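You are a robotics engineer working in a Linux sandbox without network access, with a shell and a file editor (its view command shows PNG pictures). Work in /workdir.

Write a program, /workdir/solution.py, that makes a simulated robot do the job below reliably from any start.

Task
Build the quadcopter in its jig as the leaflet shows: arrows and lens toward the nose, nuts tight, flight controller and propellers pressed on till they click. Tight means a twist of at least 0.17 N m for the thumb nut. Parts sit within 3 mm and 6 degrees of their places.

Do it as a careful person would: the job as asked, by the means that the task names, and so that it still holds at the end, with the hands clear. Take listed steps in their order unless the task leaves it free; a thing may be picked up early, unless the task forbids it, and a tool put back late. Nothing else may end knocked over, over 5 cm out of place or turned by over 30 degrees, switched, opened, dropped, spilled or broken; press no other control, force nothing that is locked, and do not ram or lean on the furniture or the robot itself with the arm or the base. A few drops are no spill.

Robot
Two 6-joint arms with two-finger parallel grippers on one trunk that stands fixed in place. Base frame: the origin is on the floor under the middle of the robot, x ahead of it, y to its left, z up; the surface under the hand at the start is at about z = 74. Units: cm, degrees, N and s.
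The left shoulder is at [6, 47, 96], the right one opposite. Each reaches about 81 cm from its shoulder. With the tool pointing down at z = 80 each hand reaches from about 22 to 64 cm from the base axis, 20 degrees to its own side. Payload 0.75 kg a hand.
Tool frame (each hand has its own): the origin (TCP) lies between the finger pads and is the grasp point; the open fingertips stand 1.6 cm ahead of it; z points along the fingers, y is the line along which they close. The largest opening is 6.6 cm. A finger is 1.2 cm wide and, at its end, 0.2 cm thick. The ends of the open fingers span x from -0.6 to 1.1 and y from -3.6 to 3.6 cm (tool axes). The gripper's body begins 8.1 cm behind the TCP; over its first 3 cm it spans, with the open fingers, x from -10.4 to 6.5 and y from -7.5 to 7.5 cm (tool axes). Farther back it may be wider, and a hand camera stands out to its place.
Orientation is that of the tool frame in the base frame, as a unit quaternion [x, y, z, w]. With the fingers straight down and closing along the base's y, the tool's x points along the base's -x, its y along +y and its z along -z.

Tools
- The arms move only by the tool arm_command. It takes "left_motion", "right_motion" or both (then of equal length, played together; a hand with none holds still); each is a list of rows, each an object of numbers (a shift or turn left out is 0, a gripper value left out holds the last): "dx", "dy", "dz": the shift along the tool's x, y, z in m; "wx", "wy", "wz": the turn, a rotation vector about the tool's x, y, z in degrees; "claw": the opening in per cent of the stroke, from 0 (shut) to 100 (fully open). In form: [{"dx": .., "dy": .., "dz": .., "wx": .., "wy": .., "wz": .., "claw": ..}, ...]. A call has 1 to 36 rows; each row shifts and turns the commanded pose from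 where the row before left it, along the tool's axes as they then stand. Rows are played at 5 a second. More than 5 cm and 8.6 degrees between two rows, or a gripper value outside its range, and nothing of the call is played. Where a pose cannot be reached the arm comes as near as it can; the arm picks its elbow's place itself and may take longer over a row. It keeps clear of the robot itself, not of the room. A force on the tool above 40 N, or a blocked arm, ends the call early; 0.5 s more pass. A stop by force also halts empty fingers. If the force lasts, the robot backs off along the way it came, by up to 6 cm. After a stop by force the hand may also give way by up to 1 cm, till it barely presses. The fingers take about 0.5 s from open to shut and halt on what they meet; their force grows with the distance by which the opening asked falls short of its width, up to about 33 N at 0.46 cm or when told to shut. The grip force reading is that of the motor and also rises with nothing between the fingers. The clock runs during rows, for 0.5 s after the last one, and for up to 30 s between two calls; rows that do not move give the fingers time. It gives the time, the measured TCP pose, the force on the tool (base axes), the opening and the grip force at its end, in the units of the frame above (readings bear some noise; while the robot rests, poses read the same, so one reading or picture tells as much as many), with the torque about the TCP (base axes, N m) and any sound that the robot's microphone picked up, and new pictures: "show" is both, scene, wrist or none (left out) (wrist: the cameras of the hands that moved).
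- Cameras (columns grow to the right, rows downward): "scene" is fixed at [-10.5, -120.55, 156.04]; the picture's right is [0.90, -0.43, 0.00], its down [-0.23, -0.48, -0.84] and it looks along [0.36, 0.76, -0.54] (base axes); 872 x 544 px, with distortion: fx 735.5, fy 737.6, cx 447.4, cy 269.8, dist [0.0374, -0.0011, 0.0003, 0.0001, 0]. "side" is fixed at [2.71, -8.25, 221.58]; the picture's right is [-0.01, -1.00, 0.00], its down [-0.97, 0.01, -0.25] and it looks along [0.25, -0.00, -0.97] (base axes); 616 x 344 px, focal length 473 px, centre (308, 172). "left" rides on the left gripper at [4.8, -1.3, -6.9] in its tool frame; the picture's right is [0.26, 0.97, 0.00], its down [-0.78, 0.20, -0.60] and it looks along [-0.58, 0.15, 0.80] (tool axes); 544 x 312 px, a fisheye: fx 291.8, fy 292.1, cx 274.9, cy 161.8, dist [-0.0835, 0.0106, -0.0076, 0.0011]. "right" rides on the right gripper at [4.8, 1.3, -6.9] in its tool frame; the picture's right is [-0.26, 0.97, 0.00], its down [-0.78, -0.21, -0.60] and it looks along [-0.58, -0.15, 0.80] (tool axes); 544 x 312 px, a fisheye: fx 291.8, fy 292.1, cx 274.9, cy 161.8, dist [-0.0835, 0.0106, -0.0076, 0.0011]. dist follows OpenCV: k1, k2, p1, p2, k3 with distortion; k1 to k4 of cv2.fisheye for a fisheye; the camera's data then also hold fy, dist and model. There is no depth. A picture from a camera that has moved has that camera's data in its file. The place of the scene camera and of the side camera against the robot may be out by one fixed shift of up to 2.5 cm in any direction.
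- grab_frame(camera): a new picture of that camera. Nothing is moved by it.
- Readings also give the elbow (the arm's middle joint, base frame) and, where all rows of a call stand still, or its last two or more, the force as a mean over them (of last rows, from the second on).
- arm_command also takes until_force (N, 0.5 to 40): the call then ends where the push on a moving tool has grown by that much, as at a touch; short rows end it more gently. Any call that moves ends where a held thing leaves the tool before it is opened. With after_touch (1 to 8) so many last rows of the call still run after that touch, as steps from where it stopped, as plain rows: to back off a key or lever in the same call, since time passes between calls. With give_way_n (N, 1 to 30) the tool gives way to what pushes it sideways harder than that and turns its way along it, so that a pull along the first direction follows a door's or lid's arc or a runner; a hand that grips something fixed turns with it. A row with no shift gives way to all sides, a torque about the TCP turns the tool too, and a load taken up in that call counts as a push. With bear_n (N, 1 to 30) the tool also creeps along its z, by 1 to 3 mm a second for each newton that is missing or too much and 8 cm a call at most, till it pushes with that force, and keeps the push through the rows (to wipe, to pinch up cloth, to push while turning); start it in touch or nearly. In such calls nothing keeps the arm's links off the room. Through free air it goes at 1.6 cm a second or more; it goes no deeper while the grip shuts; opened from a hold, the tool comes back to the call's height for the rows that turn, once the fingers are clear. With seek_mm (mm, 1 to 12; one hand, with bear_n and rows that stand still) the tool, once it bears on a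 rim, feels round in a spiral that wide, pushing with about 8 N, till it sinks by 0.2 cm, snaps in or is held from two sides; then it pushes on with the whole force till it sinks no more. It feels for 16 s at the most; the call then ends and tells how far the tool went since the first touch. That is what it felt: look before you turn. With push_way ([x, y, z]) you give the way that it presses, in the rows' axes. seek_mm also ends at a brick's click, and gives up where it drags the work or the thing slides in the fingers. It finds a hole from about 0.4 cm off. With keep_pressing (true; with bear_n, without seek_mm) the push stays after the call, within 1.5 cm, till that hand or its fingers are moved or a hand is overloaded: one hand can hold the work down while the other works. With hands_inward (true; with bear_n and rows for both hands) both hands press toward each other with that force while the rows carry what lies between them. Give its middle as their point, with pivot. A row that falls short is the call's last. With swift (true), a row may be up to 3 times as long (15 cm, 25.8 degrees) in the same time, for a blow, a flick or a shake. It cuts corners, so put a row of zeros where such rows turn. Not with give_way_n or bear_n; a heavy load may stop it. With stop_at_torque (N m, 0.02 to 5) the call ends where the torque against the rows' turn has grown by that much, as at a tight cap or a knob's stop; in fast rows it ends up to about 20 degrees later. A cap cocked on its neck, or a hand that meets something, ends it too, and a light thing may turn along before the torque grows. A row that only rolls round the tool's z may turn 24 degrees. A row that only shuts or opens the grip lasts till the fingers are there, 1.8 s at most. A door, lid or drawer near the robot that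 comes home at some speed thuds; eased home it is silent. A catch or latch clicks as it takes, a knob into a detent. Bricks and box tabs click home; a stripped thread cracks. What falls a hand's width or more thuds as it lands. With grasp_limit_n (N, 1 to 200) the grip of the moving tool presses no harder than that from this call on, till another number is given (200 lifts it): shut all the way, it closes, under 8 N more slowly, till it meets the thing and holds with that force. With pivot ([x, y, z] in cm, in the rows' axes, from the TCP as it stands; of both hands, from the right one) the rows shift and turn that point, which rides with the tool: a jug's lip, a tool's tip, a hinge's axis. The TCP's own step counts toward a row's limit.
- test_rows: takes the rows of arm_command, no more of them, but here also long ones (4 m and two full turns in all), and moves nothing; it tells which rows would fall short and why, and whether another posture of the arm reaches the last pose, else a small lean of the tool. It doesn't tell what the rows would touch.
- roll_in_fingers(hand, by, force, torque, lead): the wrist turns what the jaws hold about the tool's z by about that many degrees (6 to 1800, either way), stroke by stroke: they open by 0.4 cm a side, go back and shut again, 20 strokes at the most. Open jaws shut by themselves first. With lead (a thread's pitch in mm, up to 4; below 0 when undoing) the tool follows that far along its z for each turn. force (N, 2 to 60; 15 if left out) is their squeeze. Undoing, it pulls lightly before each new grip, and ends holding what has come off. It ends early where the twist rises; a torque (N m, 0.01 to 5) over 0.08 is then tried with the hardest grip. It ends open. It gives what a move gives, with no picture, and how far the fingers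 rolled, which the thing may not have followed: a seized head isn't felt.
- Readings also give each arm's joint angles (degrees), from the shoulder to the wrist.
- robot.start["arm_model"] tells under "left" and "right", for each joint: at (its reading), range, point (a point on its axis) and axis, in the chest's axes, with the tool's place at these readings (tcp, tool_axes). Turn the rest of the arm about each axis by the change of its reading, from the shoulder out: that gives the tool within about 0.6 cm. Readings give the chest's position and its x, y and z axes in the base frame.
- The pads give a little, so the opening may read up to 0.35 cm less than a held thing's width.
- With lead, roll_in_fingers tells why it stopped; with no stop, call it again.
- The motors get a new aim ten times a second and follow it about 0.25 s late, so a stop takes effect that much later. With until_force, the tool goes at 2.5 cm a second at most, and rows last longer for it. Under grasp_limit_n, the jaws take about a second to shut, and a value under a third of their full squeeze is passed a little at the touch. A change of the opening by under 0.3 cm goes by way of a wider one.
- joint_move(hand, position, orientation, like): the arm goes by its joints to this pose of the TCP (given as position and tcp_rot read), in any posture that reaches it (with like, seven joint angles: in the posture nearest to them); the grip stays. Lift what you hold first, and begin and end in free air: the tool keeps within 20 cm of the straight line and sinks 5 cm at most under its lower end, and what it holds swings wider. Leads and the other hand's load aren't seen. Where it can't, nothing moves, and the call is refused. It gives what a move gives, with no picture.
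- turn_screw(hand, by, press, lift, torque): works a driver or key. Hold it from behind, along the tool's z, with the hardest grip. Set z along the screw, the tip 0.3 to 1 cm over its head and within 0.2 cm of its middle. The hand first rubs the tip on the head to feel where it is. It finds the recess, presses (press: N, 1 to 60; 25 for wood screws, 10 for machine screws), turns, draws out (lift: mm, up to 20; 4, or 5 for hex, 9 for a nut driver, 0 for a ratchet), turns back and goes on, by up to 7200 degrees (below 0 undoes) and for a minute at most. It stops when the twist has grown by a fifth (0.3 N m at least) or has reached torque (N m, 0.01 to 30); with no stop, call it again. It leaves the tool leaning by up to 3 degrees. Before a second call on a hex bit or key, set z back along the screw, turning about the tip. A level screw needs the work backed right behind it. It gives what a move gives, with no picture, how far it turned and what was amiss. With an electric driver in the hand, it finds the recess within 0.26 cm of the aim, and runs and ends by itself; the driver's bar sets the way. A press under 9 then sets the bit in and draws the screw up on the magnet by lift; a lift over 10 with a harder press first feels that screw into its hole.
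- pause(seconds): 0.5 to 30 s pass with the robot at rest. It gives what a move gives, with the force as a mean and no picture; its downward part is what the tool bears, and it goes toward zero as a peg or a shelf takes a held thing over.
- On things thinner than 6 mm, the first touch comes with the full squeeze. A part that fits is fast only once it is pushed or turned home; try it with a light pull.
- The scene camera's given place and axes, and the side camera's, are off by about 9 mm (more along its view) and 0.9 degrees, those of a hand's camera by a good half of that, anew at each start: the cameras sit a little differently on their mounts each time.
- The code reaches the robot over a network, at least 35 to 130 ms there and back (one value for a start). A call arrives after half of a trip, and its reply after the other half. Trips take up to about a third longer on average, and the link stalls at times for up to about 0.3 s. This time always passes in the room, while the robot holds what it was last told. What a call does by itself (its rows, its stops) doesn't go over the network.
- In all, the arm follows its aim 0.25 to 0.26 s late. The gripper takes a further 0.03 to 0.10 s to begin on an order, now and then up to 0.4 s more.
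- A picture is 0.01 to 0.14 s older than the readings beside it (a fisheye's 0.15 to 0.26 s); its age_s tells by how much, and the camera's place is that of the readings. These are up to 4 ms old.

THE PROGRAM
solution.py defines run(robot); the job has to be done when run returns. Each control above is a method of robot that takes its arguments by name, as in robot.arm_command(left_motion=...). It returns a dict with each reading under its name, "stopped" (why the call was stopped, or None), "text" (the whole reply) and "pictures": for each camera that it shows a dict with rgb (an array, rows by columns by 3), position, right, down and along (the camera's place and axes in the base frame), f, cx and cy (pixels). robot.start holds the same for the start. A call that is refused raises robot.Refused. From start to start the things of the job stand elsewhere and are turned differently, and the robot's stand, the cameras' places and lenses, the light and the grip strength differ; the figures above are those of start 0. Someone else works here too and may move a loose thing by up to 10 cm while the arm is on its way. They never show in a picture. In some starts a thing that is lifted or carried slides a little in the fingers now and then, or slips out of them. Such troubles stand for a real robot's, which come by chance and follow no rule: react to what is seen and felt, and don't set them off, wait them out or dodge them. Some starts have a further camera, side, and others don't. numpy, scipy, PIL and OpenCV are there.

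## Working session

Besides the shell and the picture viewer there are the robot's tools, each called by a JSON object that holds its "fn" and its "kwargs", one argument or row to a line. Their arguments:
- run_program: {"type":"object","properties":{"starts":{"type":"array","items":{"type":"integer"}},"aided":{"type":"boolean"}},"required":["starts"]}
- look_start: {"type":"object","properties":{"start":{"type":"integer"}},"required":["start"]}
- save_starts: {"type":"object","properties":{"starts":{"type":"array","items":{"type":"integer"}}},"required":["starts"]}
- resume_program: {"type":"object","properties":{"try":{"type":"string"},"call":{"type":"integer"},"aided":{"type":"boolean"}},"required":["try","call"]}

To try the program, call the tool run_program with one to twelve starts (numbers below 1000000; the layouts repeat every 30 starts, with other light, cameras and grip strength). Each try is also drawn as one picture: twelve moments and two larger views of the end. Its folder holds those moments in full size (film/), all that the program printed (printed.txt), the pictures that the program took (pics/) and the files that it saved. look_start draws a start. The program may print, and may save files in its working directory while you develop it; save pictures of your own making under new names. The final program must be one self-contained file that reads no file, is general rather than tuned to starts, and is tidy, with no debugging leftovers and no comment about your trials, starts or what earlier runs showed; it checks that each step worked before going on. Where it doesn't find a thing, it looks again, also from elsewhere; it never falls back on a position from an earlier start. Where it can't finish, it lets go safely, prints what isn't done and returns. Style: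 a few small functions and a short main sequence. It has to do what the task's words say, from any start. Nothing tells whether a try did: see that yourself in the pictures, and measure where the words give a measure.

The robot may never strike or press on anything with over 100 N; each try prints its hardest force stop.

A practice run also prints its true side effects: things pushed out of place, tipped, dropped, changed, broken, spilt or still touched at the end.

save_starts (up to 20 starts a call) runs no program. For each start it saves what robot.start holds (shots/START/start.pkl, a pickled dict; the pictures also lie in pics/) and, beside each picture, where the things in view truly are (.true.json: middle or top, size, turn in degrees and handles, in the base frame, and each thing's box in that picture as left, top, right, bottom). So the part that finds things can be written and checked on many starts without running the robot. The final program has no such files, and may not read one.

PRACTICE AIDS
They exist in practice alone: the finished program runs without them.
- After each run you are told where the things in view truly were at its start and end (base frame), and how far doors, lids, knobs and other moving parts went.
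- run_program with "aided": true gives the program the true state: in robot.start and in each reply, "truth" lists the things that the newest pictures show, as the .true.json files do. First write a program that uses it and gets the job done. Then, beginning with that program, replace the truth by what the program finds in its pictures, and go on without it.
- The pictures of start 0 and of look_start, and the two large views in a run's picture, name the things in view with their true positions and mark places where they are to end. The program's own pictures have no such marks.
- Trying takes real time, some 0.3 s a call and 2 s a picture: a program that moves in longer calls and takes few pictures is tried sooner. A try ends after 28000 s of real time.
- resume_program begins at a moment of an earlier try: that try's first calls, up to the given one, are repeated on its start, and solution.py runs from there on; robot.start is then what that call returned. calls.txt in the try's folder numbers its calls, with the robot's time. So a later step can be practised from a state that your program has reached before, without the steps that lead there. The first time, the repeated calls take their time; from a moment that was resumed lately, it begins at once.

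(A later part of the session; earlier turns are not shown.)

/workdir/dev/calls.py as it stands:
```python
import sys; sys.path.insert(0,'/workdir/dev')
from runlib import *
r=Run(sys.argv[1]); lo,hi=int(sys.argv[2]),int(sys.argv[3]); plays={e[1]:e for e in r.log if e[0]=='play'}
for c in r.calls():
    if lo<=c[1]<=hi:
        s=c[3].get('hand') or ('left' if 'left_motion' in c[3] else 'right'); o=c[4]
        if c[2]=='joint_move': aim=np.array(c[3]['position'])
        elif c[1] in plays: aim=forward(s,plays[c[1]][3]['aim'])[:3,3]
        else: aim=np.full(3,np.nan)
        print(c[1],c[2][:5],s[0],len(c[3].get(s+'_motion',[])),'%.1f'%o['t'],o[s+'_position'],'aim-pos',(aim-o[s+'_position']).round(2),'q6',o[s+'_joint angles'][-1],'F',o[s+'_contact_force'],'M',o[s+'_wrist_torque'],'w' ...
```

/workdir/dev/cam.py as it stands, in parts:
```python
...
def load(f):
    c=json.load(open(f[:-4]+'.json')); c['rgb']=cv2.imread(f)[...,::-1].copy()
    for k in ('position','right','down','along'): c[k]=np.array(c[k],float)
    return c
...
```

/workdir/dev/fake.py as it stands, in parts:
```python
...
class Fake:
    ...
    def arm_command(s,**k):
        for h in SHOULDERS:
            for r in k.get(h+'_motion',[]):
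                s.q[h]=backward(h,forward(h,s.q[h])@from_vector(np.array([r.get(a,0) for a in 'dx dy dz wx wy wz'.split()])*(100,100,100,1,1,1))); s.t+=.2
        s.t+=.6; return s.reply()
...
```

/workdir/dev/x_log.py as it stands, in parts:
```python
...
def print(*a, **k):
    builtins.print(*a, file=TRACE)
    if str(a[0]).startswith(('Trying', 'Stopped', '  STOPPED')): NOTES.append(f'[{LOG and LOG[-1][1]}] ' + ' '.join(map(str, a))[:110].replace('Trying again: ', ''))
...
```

```bash
cd /workdir; for a in "32 2024 2033" "43 1958 1966" "55 1700 1708" "57 2055 2063" "57 2216 2224" ; do set -- $a; echo == $a; python3 dev/calls.py 026_start$1 $2 $3 | cut -c1-190; done
```

```text
== 32 2024 2033
2024 joint r 0 2681.3 [58.96, 3.08, 82.61] aim-pos [0.49 0.92 4.26] q6 -9.3 F [-0.9, -0.7, -2.7] M [0.05, 0.03, -0.07] w 1.48  
2025 joint r 0 2682.2 [59.02, 3.27, 81.77] aim-pos [0.46 0.29 1.38] q6 -9.8 F [-8.5, -7.4, 3.1] M [-0.09, 0.08, 0.0] w 1.48  
2026 joint r 0 2683.1 [59.04, 2.92, 82.87] aim-pos [0.59 0.12 3.29] q6 -10.7 F [12.3, 12.2, -3.2] M [0.05, -0.03, -0.03] w 1.48  
2027 joint r 0 2683.9 [58.93, 2.86, 81.43] aim-pos [0.23 0.22 1.04] q6 -11.5 F [-2.2, -0.3, 1.9] M [-0.05, 0.03, -0.06] w 1.48  
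2028 joint r 0 2684.7 [58.9, 2.84, 81.01] aim-pos [0.28 0.23 1.13] q6 -11.7 F [-3.7, -3.8, 2.4] M [-0.03, 0.07, -0.02] w 1.48  
2029 joint r 0 2685.5 [58.97, 2.86, 80.81] aim-pos [0.45 0.44 1.43] q6 -11.0 F [-11.5, -11.4, 5.5] M [-0.04, 0.11, 0.13] w 1.48 snap 
2030 joint r 0 2686.3 [58.92, 2.83, 80.81] aim-pos [0.56 0.5  2.62] q6 -11.0 F [-5.4, -6.8, 0.2] M [0.08, -0.11, -0.01] w 1.48 pop 
2031 arm_c r 2 2687.5 [58.95, 2.81, 80.84] aim-pos [0.53 0.52 2.59] q6 -11.0 F [-6.7, -5.8, 0.2] M [-0.02, 0.08, 0.01] w 2.57  
2032 arm_c r 4 2688.9 [59.19, 2.89, 85.03] aim-pos [0.41 0.46 3.52] q6 -9.8 F [11.5, 10.1, -3.2] M [-0.03, 0.0, 0.07] w 2.57  
2033 arm_c r 1 2689.7 [59.18, 2.88, 85.04] aim-pos [0.42 0.47 3.51] q6 -9.8 F [10.7, 9.2, -2.9] M [-0.01, -0.02, 0.02] w 2.57  
== 43 1958 1966
1958 joint l 0 2381.8 [59.14, 1.65, 82.66] aim-pos [ 0.73 -0.11  3.18] q6 -7.7 F [10.0, -8.5, -2.9] M [-0.02, 0.11, 0.08] w 1.51  
1959 joint l 0 2382.6 [59.05, 1.72, 81.29] aim-pos [ 0.36 -0.25  1.04] q6 -7.9 F [-4.1, 3.5, 3.1] M [0.08, 0.04, 0.01] w 1.51  
1960 joint l 0 2383.4 [59.1, 1.71, 80.98] aim-pos [ 0.6  -0.48  1.64] q6 -8.0 F [-9.0, 7.6, 2.4] M [0.04, 0.09, -0.08] w 1.51  
1961 joint l 0 2384.2 [59.2, 1.59, 80.84] aim-pos [ 0.22 -0.13  0.61] q6 -8.4 F [-2.1, 0.7, 4.7] M [0.12, 0.15, 0.0] w 1.51  
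1962 joint l 0 2385.0 [59.23, 1.61, 80.74] aim-pos [ 0.2  -0.15  0.41] q6 -8.6 F [-6.4, 5.1, 8.3] M [0.12, 0.11, -0.01] w 1.51 snap 
1963 joint l 0 2385.9 [59.2, 1.62, 80.76] aim-pos [ 0.58 -0.47  2.4 ] q6 -8.7 F [-4.6, 3.8, -0.6] M [0.0, -0.15, 0.06] w 1.51  
1964 arm_c l 2 2386.9 [59.23, 1.67, 80.8] aim-pos [ 0.55 -0.52  2.36] q6 -8.7 F [-0.1, -0.3, -1.3] M [0.05, 0.05, -0.05] w 2.6 pop 
1965 arm_c l 4 2388.2 [59.15, 1.63, 84.32] aim-pos [ 0.77 -0.51  3.89] q6 -8.1 F [-0.2, 1.5, -4.8] M [-0.01, -0.09, -0.03] w 2.6  
1966 arm_c l 1 2389.0 [59.22, 1.59, 84.47] aim-pos [ 0.7  -0.47  3.74] q6 -8.1 F [-0.6, 0.9, -2.8] M [0.0, -0.12, -0.04] w 2.6  
== 55 1700 1708
1700 joint r 0 2112.3 [55.02, -11.6, 81.68] aim-pos [0.12 0.13 0.31] q6 -6.3 F [-0.5, 0.6, 6.7] M [-0.08, 0.17, 0.05] w 1.49  
1701 joint r 0 2113.2 [54.73, -11.84, 82.36] aim-pos [0.48 0.42 2.73] q6 -6.5 F [7.1, 5.1, -2.1] M [0.04, -0.06, -0.07] w 1.49  
1702 joint r 0 2114.0 [54.77, -11.78, 81.31] aim-pos [0.21 0.21 0.67] q6 -6.5 F [0.3, 0.4, 2.2] M [-0.03, 0.03, 0.05] w 1.49  
1703 joint r 0 2114.8 [54.75, -11.77, 80.85] aim-pos [0.25 0.18 0.8 ] q6 -6.5 F [-3.6, -1.9, 1.7] M [-0.07, 0.04, -0.01] w 1.49  
1704 joint r 0 2115.6 [54.77, -11.78, 80.7] aim-pos [0.23 0.2  0.4 ] q6 -6.5 F [-2.3, -1.8, 4.7] M [-0.08, 0.18, -0.01] w 1.49 snap 
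1705 joint r 0 2116.3 [54.76, -11.79, 80.76] aim-pos [0.53 0.4  1.81] q6 -6.5 F [-6.2, -4.8, 1.3] M [0.1, -0.04, 0.03] w 1.49 pop 
1706 arm_c r 2 2117.5 [54.72, -11.75, 80.8] aim-pos [0.57 0.36 1.77] q6 -6.5 F [-0.6, 0.5, -0.6] M [-0.08, 0.01, 0.02] w 2.59  
1707 arm_c r 4 2118.9 [54.77, -11.82, 84.24] aim-pos [0.61 0.52 3.11] q6 -6.4 F [2.0, 0.9, -2.8] M [0.13, -0.04, 0.08] w 2.59  
1708 arm_c r 1 2119.7 [54.79, -11.8, 84.31] aim-pos [0.59 0.5  3.04] q6 -6.4 F [2.5, 1.0, -3.9] M [0.11, -0.06, 0.07] w 2.59  
== 57 2055 2063
2055 joint r 0 2580.6 [42.24, -11.47, 81.67] aim-pos [ 0.03  0.05 -0.17] q6 90.0 F [-1.7, -1.4, 9.0] M [-0.14, 0.09, -0.03] w 1.51  
2056 joint r 0 2581.4 [41.92, -11.71, 82.53] aim-pos [0.11 0.48 1.83] q6 90.3 F [5.9, 5.4, -2.8] M [0.06, -0.03, 0.03] w 1.51  
2057 joint r 0 2582.3 [41.8, -11.64, 81.36] aim-pos [0.19 0.11 0.41] q6 89.9 F [-0.3, 0.1, 1.5] M [-0.03, 0.03, -0.03] w 1.51  
2058 joint r 0 2583.1 [41.84, -11.65, 81.01] aim-pos [0.19 0.08 0.42] q6 90.3 F [0.1, 0.7, 3.0] M [0.0, 0.09, 0.04] w 1.51  
2059 joint r 0 2583.9 [41.82, -11.63, 80.7] aim-pos [0.2  0.08 0.18] q6 90.1 F [-1.6, -0.7, 6.5] M [-0.05, 0.09, -0.16] w 1.51 snap 
2060 joint r 0 2584.7 [41.81, -11.63, 80.72] aim-pos [0.45 0.43 1.31] q6 90.1 F [-1.6, -0.1, -0.2] M [0.11, -0.06, -0.02] w 1.51  
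2061 arm_c r 2 2585.7 [41.81, -11.68, 80.72] aim-pos [0.45 0.48 1.31] q6 90.1 F [-1.2, -0.4, -0.2] M [0.07, -0.07, -0.01] w 2.59 pop 
2062 arm_c r 4 2587.1 [41.76, -11.71, 83.94] aim-pos [0.64 0.62 2.5 ] q6 90.1 F [-1.4, -0.2, -4.9] M [0.05, -0.05, -0.08] w 2.59  
2063 arm_c r 1 2587.9 [41.77, -11.71, 83.97] aim-pos [0.63 0.62 2.47] q6 90.1 F [-0.9, 0.5, -4.3] M [0.04, -0.04, -0.07] w 2.59  
== 57 2216 2224
2216 joint l 0 2772.2 [60.22, 6.99, 81.51] aim-pos [ 0.13 -0.17  0.54] q6 -3.3 F [-0.6, 0.5, 4.0] M [0.06, 0.05, -0.07] w 1.48  
2217 joint l 0 2773.1 [59.82, 7.08, 82.2] aim-pos [ 0.38 -0.75  3.3 ] q6 -3.3 F [9.9, -6.7, -2.9] M [-0.01, 0.0, 0.01] w 1.48  
2218 joint l 0 2773.9 [59.91, 6.99, 81.25] aim-pos [ 0.24 -0.22  0.8 ] q6 -3.6 F [0.1, -0.2, 2.2] M [0.07, 0.07, -0.05] w 1.48  
2219 joint l 0 2774.7 [59.89, 7.01, 80.82] aim-pos [ 0.27 -0.24  0.9 ] q6 -3.6 F [0.0, -0.3, 2.8] M [0.09, 0.1, -0.01] w 1.48  
2220 joint l 0 2775.6 [59.91, 7.01, 80.57] aim-pos [ 0.26 -0.24  0.6 ] q6 -3.6 F [-3.9, 3.9, 5.6] M [0.04, 0.04, -0.02] w 1.48 snap 
2221 joint l 0 2776.4 [59.87, 7.03, 80.55] aim-pos [ 0.6  -0.42  2.31] q6 -3.6 F [-5.0, 2.5, -2.2] M [-0.12, -0.14, 0.02] w 1.48  
2222 arm_c l 2 2777.9 [59.9, 7.01, 80.61] aim-pos [ 0.57 -0.4   2.25] q6 -3.6 F [6.5, -3.9, 0.3] M [0.03, 0.13, -0.01] w 2.59 pop 
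2223 arm_c l 4 2779.4 [59.9, 7.08, 84.23] aim-pos [ 0.68 -0.56  3.58] q6 -3.5 F [-0.1, -0.2, -4.4] M [-0.07, -0.08, -0.04] w 2.59  
2224 arm_c l 1 2780.2 [59.92, 7.03, 84.35] aim-pos [ 0.66 -0.51  3.46] q6 -3.5 F [-0.6, 0.5, -2.6] M [-0.09, -0.03, -0.05] w 2.59  
```

```bash
cd /workdir; for a in "59 1793 1800" "50 1919 1926" "32 620 627" "34 720 727" "34 787 793" "57 738 745" ; do set -- $a; echo == $a; python3 dev/calls.py 026_start$1 $2 $3 | cut -c1-190; done
```

```text
== 59 1793 1800
1793 joint r 0 2316.0 [37.66, -12.41, 81.65] aim-pos [-0.02  0.06 -0.23] q6 91.6 F [-2.5, -2.5, 9.8] M [-0.07, 0.19, 0.05] w 1.51  
1794 joint r 0 2316.8 [37.24, -12.69, 82.47] aim-pos [0.14 0.54 1.65] q6 91.8 F [4.6, 4.8, -2.6] M [0.04, -0.01, 0.09] w 1.51  
1795 joint r 0 2317.6 [37.18, -12.56, 81.39] aim-pos [0.18 0.1  0.3 ] q6 92.1 F [-0.4, 0.8, 1.2] M [-0.06, 0.07, 0.06] w 1.51  
1796 joint r 0 2318.4 [37.16, -12.57, 81.0] aim-pos [0.35 0.27 0.52] q6 92.1 F [-1.7, -2.5, 1.4] M [-0.05, 0.04, -0.04] w 1.51  
1797 joint r 0 2319.1 [37.22, -12.58, 80.71] aim-pos [0.16 0.1  0.11] q6 91.6 F [-1.1, 0.6, 6.7] M [0.07, 0.05, -0.08] w 1.51 snap 
1798 joint r 0 2319.9 [37.21, -12.56, 80.71] aim-pos [0.42 0.43 1.17] q6 91.6 F [1.1, 1.8, 0.5] M [0.03, -0.03, -0.04] w 1.51  
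1799 arm_c r 2 2321.1 [37.22, -12.53, 80.71] aim-pos [0.41 0.4  1.17] q6 91.6 F [1.2, 1.8, -0.9] M [-0.1, 0.03, -0.02] w 2.61  
1800 arm_c r 4 2322.4 [37.2, -12.42, 84.23] aim-pos [0.61 0.5  1.93] q6 91.3 F [1.0, 0.6, -3.7] M [0.04, -0.06, -0.03] w 2.61  
== 50 1919 1926
1919 joint r 0 2499.2 [37.28, -11.18, 81.87] aim-pos [ 0.1  -0.01 -0.26] q6 92.7 F [0.1, -0.2, 12.0] M [-0.06, 0.12, 0.06] w 1.52  
1920 joint r 0 2500.1 [37.03, -11.49, 82.71] aim-pos [0.11 0.43 1.64] q6 93.1 F [5.0, 4.9, -3.0] M [0.04, 0.03, 0.05] w 1.52  
1921 joint r 0 2500.9 [37.01, -11.46, 81.66] aim-pos [0.09 0.13 0.24] q6 92.6 F [-0.3, 0.2, 1.8] M [-0.08, 0.01, -0.07] w 1.52  
1922 joint r 0 2501.8 [37.0, -11.48, 81.15] aim-pos [0.12 0.14 0.42] q6 92.9 F [1.0, 0.5, 2.3] M [-0.05, 0.08, 0.05] w 1.52  
1923 joint r 0 2502.6 [37.03, -11.47, 80.91] aim-pos [0.09 0.14 0.1 ] q6 93.1 F [-0.3, -1.2, 7.5] M [0.04, 0.15, 0.05] w 1.52 snap 
1924 joint r 0 2503.4 [37.03, -11.48, 80.91] aim-pos [0.38 0.47 1.17] q6 93.1 F [0.1, -0.8, -0.9] M [0.11, -0.1, 0.05] w 1.52  
1925 arm_c r 2 2504.7 [37.02, -11.47, 80.92] aim-pos [0.39 0.46 1.16] q6 93.1 F [0.5, 0.7, -1.4] M [0.06, -0.09, 0.02] w 2.62  
1926 arm_c r 4 2506.1 [37.09, -11.55, 84.48] aim-pos [0.49 0.67 1.94] q6 93.0 F [1.1, 0.6, -3.6] M [0.04, -0.06, 0.0] w 2.62  
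== 32 620 627
620 joint r 0 863.2 [52.77, 9.59, 83.11] aim-pos [0.15 0.21 0.98] q6 8.6 F [-1.7, -3.2, 2.5] M [-0.05, 0.0, 0.0] w 1.13  
621 joint r 0 864.0 [52.78, 9.59, 82.34] aim-pos [0.13 0.23 0.95] q6 8.9 F [0.0, -2.1, 3.2] M [-0.03, 0.02, 0.04] w 1.13  
622 joint r 0 864.8 [52.77, 9.57, 81.37] aim-pos [0.14 0.26 0.92] q6 9.3 F [-0.2, -2.3, 3.7] M [-0.04, -0.02, 0.02] w 1.13  
623 joint r 0 865.6 [52.81, 9.65, 80.12] aim-pos [0.3  0.46 1.48] q6 9.3 F [-5.3, -8.3, 2.8] M [-0.1, 0.0, 0.04] w 1.13  
624 joint r 0 866.4 [52.81, 9.61, 80.12] aim-pos [0.44 0.6  2.67] q6 9.3 F [-3.7, -4.7, -0.3] M [0.12, 0.02, 0.0] w 1.13  
625 arm_c r 2 867.6 [52.82, 9.6, 80.16] aim-pos [0.43 0.61 2.63] q6 9.3 F [-6.0, -8.4, -0.2] M [0.11, -0.04, -0.03] w 1.72 pop 
626 arm_c r 4 869.1 [52.83, 9.65, 83.88] aim-pos [0.54 0.61 4.06] q6 7.8 F [-1.4, -0.7, -4.2] M [0.06, -0.04, -0.01] w 1.72  
627 arm_c r 1 869.9 [52.87, 9.7, 84.04] aim-pos [0.5  0.56 3.9 ] q6 7.8 F [-1.8, -1.4, -3.5] M [0.05, -0.03, -0.02] w 1.72  
== 34 720 727
720 joint r 0 973.8 [48.45, 4.44, 82.64] aim-pos [0.27 0.22 1.03] q6 -15.7 F [-2.8, -3.5, 1.6] M [-0.08, 0.02, 0.04] w 1.18  
721 joint r 0 974.6 [48.52, 4.47, 81.98] aim-pos [0.18 0.22 0.89] q6 -15.6 F [0.7, 1.2, 1.7] M [-0.11, 0.07, 0.03] w 1.18  
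722 joint r 0 975.3 [48.46, 4.46, 80.97] aim-pos [0.23 0.26 0.9 ] q6 -15.6 F [0.8, 1.0, 1.7] M [-0.08, 0.03, 0.0] w 1.18  
723 joint r 0 976.1 [48.5, 4.52, 79.94] aim-pos [0.2  0.21 0.58] q6 -15.8 F [0.1, -0.4, 4.1] M [-0.1, 0.03, -0.04] w 1.18  
724 joint r 0 976.9 [48.46, 4.48, 79.95] aim-pos [0.5  0.57 2.24] q6 -15.8 F [-3.9, -3.8, -0.2] M [0.06, -0.03, 0.03] w 1.18  
725 arm_c r 2 977.9 [48.65, 4.43, 80.03] aim-pos [0.31 0.62 2.16] q6 -15.8 F [3.8, 4.0, -0.6] M [-0.01, 0.07, 0.03] w 1.78 pop 
726 arm_c r 4 979.2 [48.65, 4.48, 83.53] aim-pos [0.58 0.58 3.64] q6 -15.6 F [0.5, 0.7, -4.3] M [0.09, -0.03, 0.07] w 1.78  
727 arm_c r 1 980.0 [48.65, 4.49, 83.57] aim-pos [0.58 0.57 3.6 ] q6 -15.6 F [1.5, 2.0, -3.5] M [0.07, -0.07, 0.07] w 1.78  
== 34 787 793
787 joint r 0 1049.3 [43.16, 9.62, 82.04] aim-pos [0.14 0.31 0.95] q6 15.1 F [0.2, 0.0, 2.4] M [-0.1, 0.05, 0.0] w 1.13  
788 joint r 0 1050.1 [43.16, 9.65, 81.03] aim-pos [0.14 0.3  0.96] q6 15.3 F [1.6, 0.5, 3.1] M [-0.08, 0.06, 0.04] w 1.13  
789 joint r 0 1050.9 [43.18, 9.69, 80.02] aim-pos [0.13 0.27 0.62] q6 15.5 F [-1.1, -2.3, 5.3] M [-0.16, 0.07, 0.03] w 1.13  
790 joint r 0 1051.7 [43.19, 9.69, 80.03] aim-pos [0.36 0.61 2.3 ] q6 15.5 F [-0.3, -2.1, 0.1] M [0.01, -0.09, -0.03] w 1.13  
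791 arm_c r 2 1052.8 [43.08, 9.74, 80.03] aim-pos [0.47 0.56 2.3 ] q6 15.5 F [-1.3, -2.2, -0.8] M [0.03, -0.06, -0.01] w 1.72 snap 
792 arm_c r 4 1054.2 [43.06, 9.73, 83.6] aim-pos [0.46 0.76 3.66] q6 14.9 F [0.0, -0.2, -4.2] M [0.06, -0.06, -0.03] w 1.72  
793 arm_c r 1 1055.0 [43.07, 9.73, 83.65] aim-pos [0.45 0.76 3.61] q6 14.9 F [0.3, 0.8, -3.7] M [0.05, -0.04, -0.04] w 1.72  
== 57 738 745
738 joint r 0 1032.0 [53.46, -5.99, 82.47] aim-pos [0.38 0.29 1.08] q6 121.6 F [-8.6, -6.5, 1.2] M [-0.01, 0.03, -0.02] w 1.12  
739 joint r 0 1032.8 [53.5, -5.99, 81.68] aim-pos [0.19 0.25 0.85] q6 121.2 F [-0.1, -0.1, 1.9] M [-0.07, 0.02, -0.06] w 1.12  
740 joint r 0 1033.6 [53.52, -5.96, 80.6] aim-pos [0.46 0.42 1.39] q6 121.2 F [-12.2, -8.5, 1.2] M [-0.02, -0.03, -0.07] w 1.12  
741 joint r 0 1034.4 [53.59, -5.92, 79.71] aim-pos [0.13 0.19 0.46] q6 120.3 F [-2.0, -1.7, 5.6] M [-0.03, 0.07, -0.03] w 1.12  
742 joint r 0 1035.2 [53.55, -5.93, 79.73] aim-pos [0.58 0.41 1.98] q6 120.3 F [-2.4, -1.3, -1.1] M [-0.05, -0.04, -0.03] w 1.12  
743 arm_c r 2 1036.5 [53.86, -6.09, 79.8] aim-pos [0.27 0.57 1.91] q6 120.3 F [2.7, 2.0, -0.8] M [0.07, 0.01, -0.01] w 1.73 pop 
744 arm_c r 4 1037.8 [53.88, -6.14, 83.25] aim-pos [0.65 0.53 3.31] q6 121.7 F [1.6, 0.7, -4.4] M [0.05, -0.06, 0.09] w 1.73  
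745 arm_c r 1 1038.6 [53.89, -6.14, 83.3] aim-pos [0.64 0.53 3.26] q6 121.7 F [0.2, 1.6, -4.1] M [0.08, -0.05, 0.0] w 1.73  
```

```bash
cd /workdir; cp -r src /tmp/src_026b; cat > solution.py <<'E'
def show(tag, o, s='right'):
    print(tag, o['t'], o[s+'_position'], o[s+'_contact_force'], o[s+'_wrist_torque'], o[s+'_width'], o.get('heard'), o['stopped'])
def run(robot):
    show('start', robot.start)
    for i in range(3): show('pause', robot.pause(seconds=1))
    show('open', robot.arm_command(right_motion=[dict(claw=39), dict()]))
    for i in range(2): show('pause', robot.pause(seconds=1))
    show('up', robot.arm_command(right_motion=[dict(dz=-0.01)]*3, show='wrist'))
E
```

```text
(no output)
```

{"fn": "resume_program", "kwargs": {
  "try": "026_start55",
  "call": 1704
}}

```text
start 55: the program ran to its end; ended at 2128 s after 7 calls; force stops 0; side effects: none; picture: runs/028_start55/film.png
truly, at the start (base frame, cm): orange motor arm middle [30.0, 39.2, 75.8], turned -81.0 degrees; silver motor arm middle [45.9, 34.1, 75.8], turned -133.0 degrees; orange motor arm middle [36.2, 8.4, 76.2], turned 101.0 degrees; silver motor arm middle [60.3, 25.4, 75.8], turned -119.0 degrees; power board middle [31.5, -18.8, 74.8], turned 155.0 degrees; nose camera middle [60.7, -39.9, 75.4], turned -13.0 degrees; red spacer middle [45.2, -41.8, 75.3], turned 46.0 degrees; red spacer middle [28.2, -7.7, 75.3], turned 177.0 degrees; red spacer middle [46.9, -52.5, 75.3], turned -167.0 degrees; red spacer middle [26.9, -50.2, 75.3], turned 73.0 degrees; top plate middle [40.8, -29.9, 74.7], turned -88.0 degrees; orange propeller middle [52.3, 12.1, 74.9], turned -69.0 degrees; white propeller middle [73.7, -29.3, 74.9], turned -31.0 degrees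; orange propeller middle [42.8, -48.3, 74.9], turned 92.0 degrees; white propeller middle [62.6, 2.0, 74.9], turned 178.0 degrees; flight controller middle [60.4, -14.1, 74.6], turned 78.0 degrees
truly, at the end (base frame, cm): orange motor arm middle [51.6, -8.2, 77.1], turned -43.0 degrees; silver motor arm middle [52.9, 3.7, 77.1], turned 44.0 degrees; orange motor arm middle [40.7, 2.5, 77.1], turned 134.0 degrees; silver motor arm middle [40.5, -8.2, 77.1], turned -137.0 degrees; power board middle [46.6, 5.6, 75.9], turned -60.0 degrees; nose camera middle [40.4, -2.9, 77.5], turned -90.0 degrees; red spacer middle [48.6, -5.5, 77.9], turned -136.0 degrees; red spacer middle [43.5, -0.3, 79.0], turned 103.0 degrees; red spacer middle [43.4, -5.5, 77.9], turned -128.0 degrees; red spacer middle [48.7, -0.3, 77.9], turned -89.0 degrees; top plate middle [46.1, -3.1, 80.5], turned 0.0 degrees; orange propeller middle [59.6, 13.4, 74.9], turned -66.0 degrees; white propeller middle [73.7, -29.3, 74.9], turned -31.0 degrees; orange propeller middle [54.8, -12.5, 79.8], turned 139.0 degrees; white propeller middle [45.3, 13.9, 74.9], turned 104.0 degrees; flight controller middle [42.8, -2.8, 78.2], turned -90.0 degrees
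start 2117.8 [55.03, -11.54, 81.66] [-0.3, 0.6, 12.1] [-0.11, 0.17, -0.03] 1.49 None None
pause 2119.4 [55.12, -11.51, 81.65] [-0.7, -0.6, 13.1] [-0.07, 0.18, -0.06] 1.49 None None
pause 2120.9 [55.14, -11.5, 81.64] [-0.4, 0.3, 11.4] [-0.02, 0.12, -0.1] 1.49 None None
pause 2122.5 [55.15, -11.5, 81.64] [-0.3, -0.1, 12.0] [0.01, 0.12, -0.09] 1.49 None None
open 2123.6 [54.8, -11.77, 80.3] [-2.2, -2.1, 2.5] [0.08, -0.02, 0.0] 2.59 None None
pause 2125.2 [54.79, -11.78, 80.27] [-2.5, -2.2, 1.2] [0.07, -0.06, 0.04] 2.59 None None
pause 2126.7 [54.75, -11.79, 80.25] [-1.9, -1.6, 0.8] [0.07, -0.03, 0.01] 2.59 None None
up 2127.9 [54.17, -12.27, 81.44] [8.8, 6.5, -2.7] [0.05, -0.05, 0.02] 2.59 None None
```

```bash
cd /workdir; cat dev/t_find.py dev/lib.py dev/mont.py; ls shots | tr '\n' ' '
```

```text
import sys; sys.path.insert(0,'/workdir/dev')
from runlib import *
def check(b,s):
    tt=true_things(s)
    for t in b.things[1:]+b.rejected:
        c=move(t.T,(t.model.low+t.model.high)/2); m=[(norm(c-p),p,y) for n,p,y in tt if n==t.name]; d,p,y=min(m,key=lambda a:a[0]) if m else (0,c,yaw_of(t.T)-90)
        e=wrapped(yaw_of(t.T)-y-(0 if 'arm' in t.name else 90),dict(spacer=1e-3,nut=1e-3,plate=90,propeller=180).get(t.kind,360))
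        rej=t in b.rejected
        if (rej and t.merit[0]>.1 and not t.fixed and all(norm(t.T[:3,3]-o.T[:3,3])>7 for o in b.things)) or (not rej and (d>1 or abs(e)>3 or t.merit[0]<.28 or '-v' in sys.argv)): print('  REJ' if rej else '     ',t.name,np.round(t.merit,2),c.round(1),'err',(c-p).round(2),round(e,1),'tilt',to_vector(inv(flat(0,0,0,yaw_of(t.T)))@t.T)[3:5].round(1))
for s in [a for a in sys.argv[1:] if a[0]!='-']:
    r=Run('009_start'+s); b=r.bench(); vs=r.views(b); b.things=[b.jig]; b.rejected=[]; t=time.time()
    m=Mosaic(vs); m.explain(*b.jig.body); [identify(b,m,vs,g,(abs(cell_centres()-(51,0))<(29,68)).all(-1)) for g in (FIXTURES,PARTS)]; f=b.things[1:]; b.bare=m.bare(); cv2.imwrite(f'/tmp/bare{s}.png',(mosaic_image(m,0)*(.4+.6*b.bare[::-1,::-1,None])).astype(np.uint8)); print(s,len(f),time.time()-t); check(b,int(s)); print('  missing',{n for n in FIXTURES+PARTS if (FIXTURES+PARTS).count(n)>[t.name for t in f].count(n)})
    b.rejected=[]; pickle.dump(state_of(b),open(f'/tmp/found{s}.pkl','wb'))
import sys,pickle,glob,time; sys.path.insert(0,'/workdir/dev')
for _f in sorted(glob.glob('/workdir/src/*.py')): exec(compile(open(_f).read(),_f,'exec'))
from mont import mont
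np.set_printoptions(suppress=True,linewidth=200,precision=3)
def finger_mask(rgbs):
    m=np.max([r.max(2) for r in rgbs],0)<95
    m=cv2.morphologyEx(m.astype(np.uint8),cv2.MORPH_CLOSE,np.ones((7,7)))
    return cv2.dilate(m,np.ones((9,9)))>0
def draw(view,outlines,sc=2,crop=None,size=None):
    im=cv2.resize(np.clip(view.rgb,0,255).astype(np.uint8)[...,::-1],None,fx=sc,fy=sc,interpolation=cv2.INTER_CUBIC)
    for o in outlines:
        if not len(o.points): continue
        off,q=o.matches(2)
        for p,d,w in zip(o.pixels,off,q):
            cv2.circle(im,tuple(np.rint(((p+.5)*sc-.5)*16).astype(int).tolist()),14,(0,255,0) if w>.2 and abs(d)<1 else (255,0,255),-1,cv2.LINE_AA,4)
    if crop is not None:
        c=np.clip(np.array(crop[:2]),crop[2],np.array([544,312])-crop[2]); x,y=((c-crop[2])*sc).astype(int); w=int(2*crop[2]*sc); im=im[y:y+w,x:x+w]
    return im[::-1,::-1].copy()
def dimfit(build,p0,views,Ts,fixed=(),iters=5,sig=0.3,spread=(1,1,1,5,5,5),reach=(4,3,2,2,2,2,2,2),others=None):
    p=dict(p0); names=[k for k in p if k not in fixed]; Ts=list(Ts); T0=list(Ts)
    for it in range(iters):
        m=build(p); n=len(names); H=np.zeros((n+6*len(views),)*2); b=np.zeros(len(H)); dE=[]
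        for k in names:
            m2=build({**p,k:p[k]+1e-3}); dE.append((np.concatenate([s2.points[s.edges] for s,s2 in zip(m.solids,m2.solids)])-m.ends))
        rs=[]
        for i,(v,T) in enumerate(zip(views,Ts)):
            o=Outline(v,[(m,T)],others[i] if others else (),2.0)
            if len(o.points)<8: H[n+6*i:n+6*i+6,n+6*i:n+6*i+6]+=np.eye(6); continue
            off,q=o.matches(reach[it]); w=q/(1+(off/(.35*reach[it]))**2)**2*.5
            J=np.zeros((len(off),len(H))); J[:,n+6*i:n+6*i+6]=o.jacobian(T)
            for j,d in enumerate(dE):
                dd=(d[o.edge,0]*(1-o.share[:,None])+d[o.edge,1]*o.share[:,None])@T[:3,:3].T
                J[:,j]=((v.pixels(o.points+dd)-o.pixels)*o.normals).sum(1)/1e-3
            H+=(J.T*w)@J; b+=(J.T*w)@off; rs.append(np.sqrt((w*off**2).sum()/w.sum()))
            P=np.array(spread,float)**-2; ii=np.arange(n+6*i,n+6*i+6); H[ii,ii]+=P; b[ii]-=P*to_vector(inv(T0[i])@T)
        for j,k in enumerate(names): H[j,j]+=sig**-2; b[j]-=(p[k]-p0[k])/sig**2
        d=np.linalg.solve(H,b)
        for j,k in enumerate(names): p[k]+=d[j]
        Ts=[T@from_vector(d[n+6*i:n+6*i+6]) for i,T in enumerate(Ts)]
    sd=np.sqrt(np.diag(inv(H)))
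    print('rms',np.mean(rs).round(3),', '.join(f'{k}={p[k]:.3f}±{sd[j]:.3f}' for j,k in enumerate(names)))
    return p,Ts

PAL=np.array([COLOURS[p[0]][:3] for p in CLASSES.values()])
def mosaic_image(m,k=1): return (m.shares[k]@PAL/np.maximum(m.shares[k].sum(-1,keepdims=True),1)).astype(np.uint8)[::-1,::-1,::-1].copy()
import cv2,numpy as np,glob,sys
def mont(ims,n=3,out='/tmp/a.png',labels=None):
    ims=[i.copy() for i in ims]
    if labels:
        for i,l in zip(ims,labels): cv2.putText(i,str(l),(4,16),0,0.55,(0,255,255),1,cv2.LINE_AA)
    while len(ims)%n: ims.append(ims[0]*0)
    cv2.imwrite(out,np.vstack([np.hstack(ims[i:i+n]) for i in range(0,len(ims),n)]))
if __name__=='__main__':
    d=sys.argv[1]; a=int(sys.argv[2]); b=int(sys.argv[3]); n=int(sys.argv[4]) if len(sys.argv)>4 else 3; sc=float(sys.argv[5]) if len(sys.argv)>5 else 1
    fs=[f for f in sorted(glob.glob(d+'/pics/*.png'),key=lambda f:int(f.split('/')[-1].split('_')[0])) if 'left' in f or 'right' in f]
    fs=[f for f in fs if a<=int(f.split('/')[-1].split('_')[0])<=b]
    mont([cv2.resize(cv2.rotate(cv2.imread(f),cv2.ROTATE_180),None,fx=sc,fy=sc,interpolation=cv2.INTER_CUBIC) for f in fs],n,labels=[f.split('/')[-1][:-4] for f in fs])
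0 1 10 11 12 13 14 15 16 17 18 19 2 20 21 22 23 24 25 26 27 28 29 3 4 5 6 7 8 9 
```

```bash
cd /workdir; python3 - <<'E'
import json,glob
for f in glob.glob('/workdir/shots/5/pics/*scene.true.json'):
    for t in json.load(open(f))['things']: print({k:v for k,v in t.items() if k!='box'})
E
```

```text
{'name': 'orange motor arm', 'centre': [29.1, 19.9, 75.8], 'size': [13.1, 3.0, 4.7], 'yaw': -68.0, 'tilt': 7, 'foot_top_z': [72.7, 79.0]}
{'name': 'silver motor arm', 'centre': [37.0, 33.7, 76.3], 'size': [13.1, 3.0, 4.7], 'yaw': 88.0, 'tilt': 0, 'foot_top_z': [74.0, 78.7]}
{'name': 'orange motor arm', 'centre': [44.7, 29.1, 76.3], 'size': [13.1, 3.0, 4.7], 'yaw': -118.0, 'tilt': 0, 'foot_top_z': [74.0, 78.7]}
{'name': 'silver motor arm', 'centre': [36.7, 48.8, 75.8], 'size': [13.1, 3.0, 4.7], 'yaw': -161.0, 'tilt': 7, 'foot_top_z': [72.7, 79.0]}
{'name': 'power board', 'centre': [35.8, -19.3, 74.8], 'size': [6.8, 8.6, 1.6], 'yaw': 174.0, 'tilt': 0, 'foot_top_z': [74.0, 75.5]}
{'name': 'nose camera', 'centre': [65.3, -5.4, 75.4], 'size': [2.4, 3.0, 2.8], 'yaw': 168.0, 'tilt': 0, 'foot_top_z': [74.0, 76.8]}
{'name': 'red spacer', 'centre': [62.6, 19.3, 75.3], 'size': [1.3, 1.3, 2.6], 'yaw': 148.0, 'tilt': 0, 'foot_top_z': [74.0, 76.6]}
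{'name': 'red spacer', 'centre': [60.0, -17.5, 75.3], 'size': [1.3, 1.3, 2.6], 'yaw': 100.0, 'tilt': 0, 'foot_top_z': [74.0, 76.6]}
{'name': 'red spacer', 'centre': [27.8, -7.6, 75.3], 'size': [1.3, 1.3, 2.6], 'yaw': 40.0, 'tilt': 0, 'foot_top_z': [74.0, 76.6]}
{'name': 'red spacer', 'centre': [59.6, -29.3, 75.3], 'size': [1.3, 1.3, 2.6], 'yaw': 84.0, 'tilt': 0, 'foot_top_z': [74.0, 76.6]}
{'name': 'top plate', 'centre': [34.1, -32.5, 74.7], 'size': [6.8, 6.8, 1.4], 'yaw': 63.0, 'tilt': 0, 'foot_top_z': [74.0, 75.3]}
{'name': 'orange propeller', 'centre': [52.9, 25.2, 74.9], 'size': [2.0, 12.7, 1.9], 'yaw': -2.0, 'tilt': 0, 'foot_top_z': [74.0, 75.9]}
{'name': 'white propeller', 'centre': [71.6, -22.5, 74.9], 'size': [2.0, 12.7, 1.9], 'yaw': -37.0, 'tilt': 0, 'foot_top_z': [74.0, 75.9]}
{'name': 'orange propeller', 'centre': [41.2, -7.2, 74.9], 'size': [2.0, 12.7, 1.9], 'yaw': 77.0, 'tilt': 0, 'foot_top_z': [74.0, 75.9]}
{'name': 'white propeller', 'centre': [63.1, 31.3, 74.9], 'size': [2.0, 12.7, 1.9], 'yaw': 151.0, 'tilt': 0, 'foot_top_z': [74.0, 75.9]}
{'name': 'flight controller', 'centre': [31.6, 3.4, 74.6], 'size': [3.6, 3.6, 1.2], 'yaw': -124.0, 'tilt': 0, 'foot_top_z': [74.0, 75.2]}
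```

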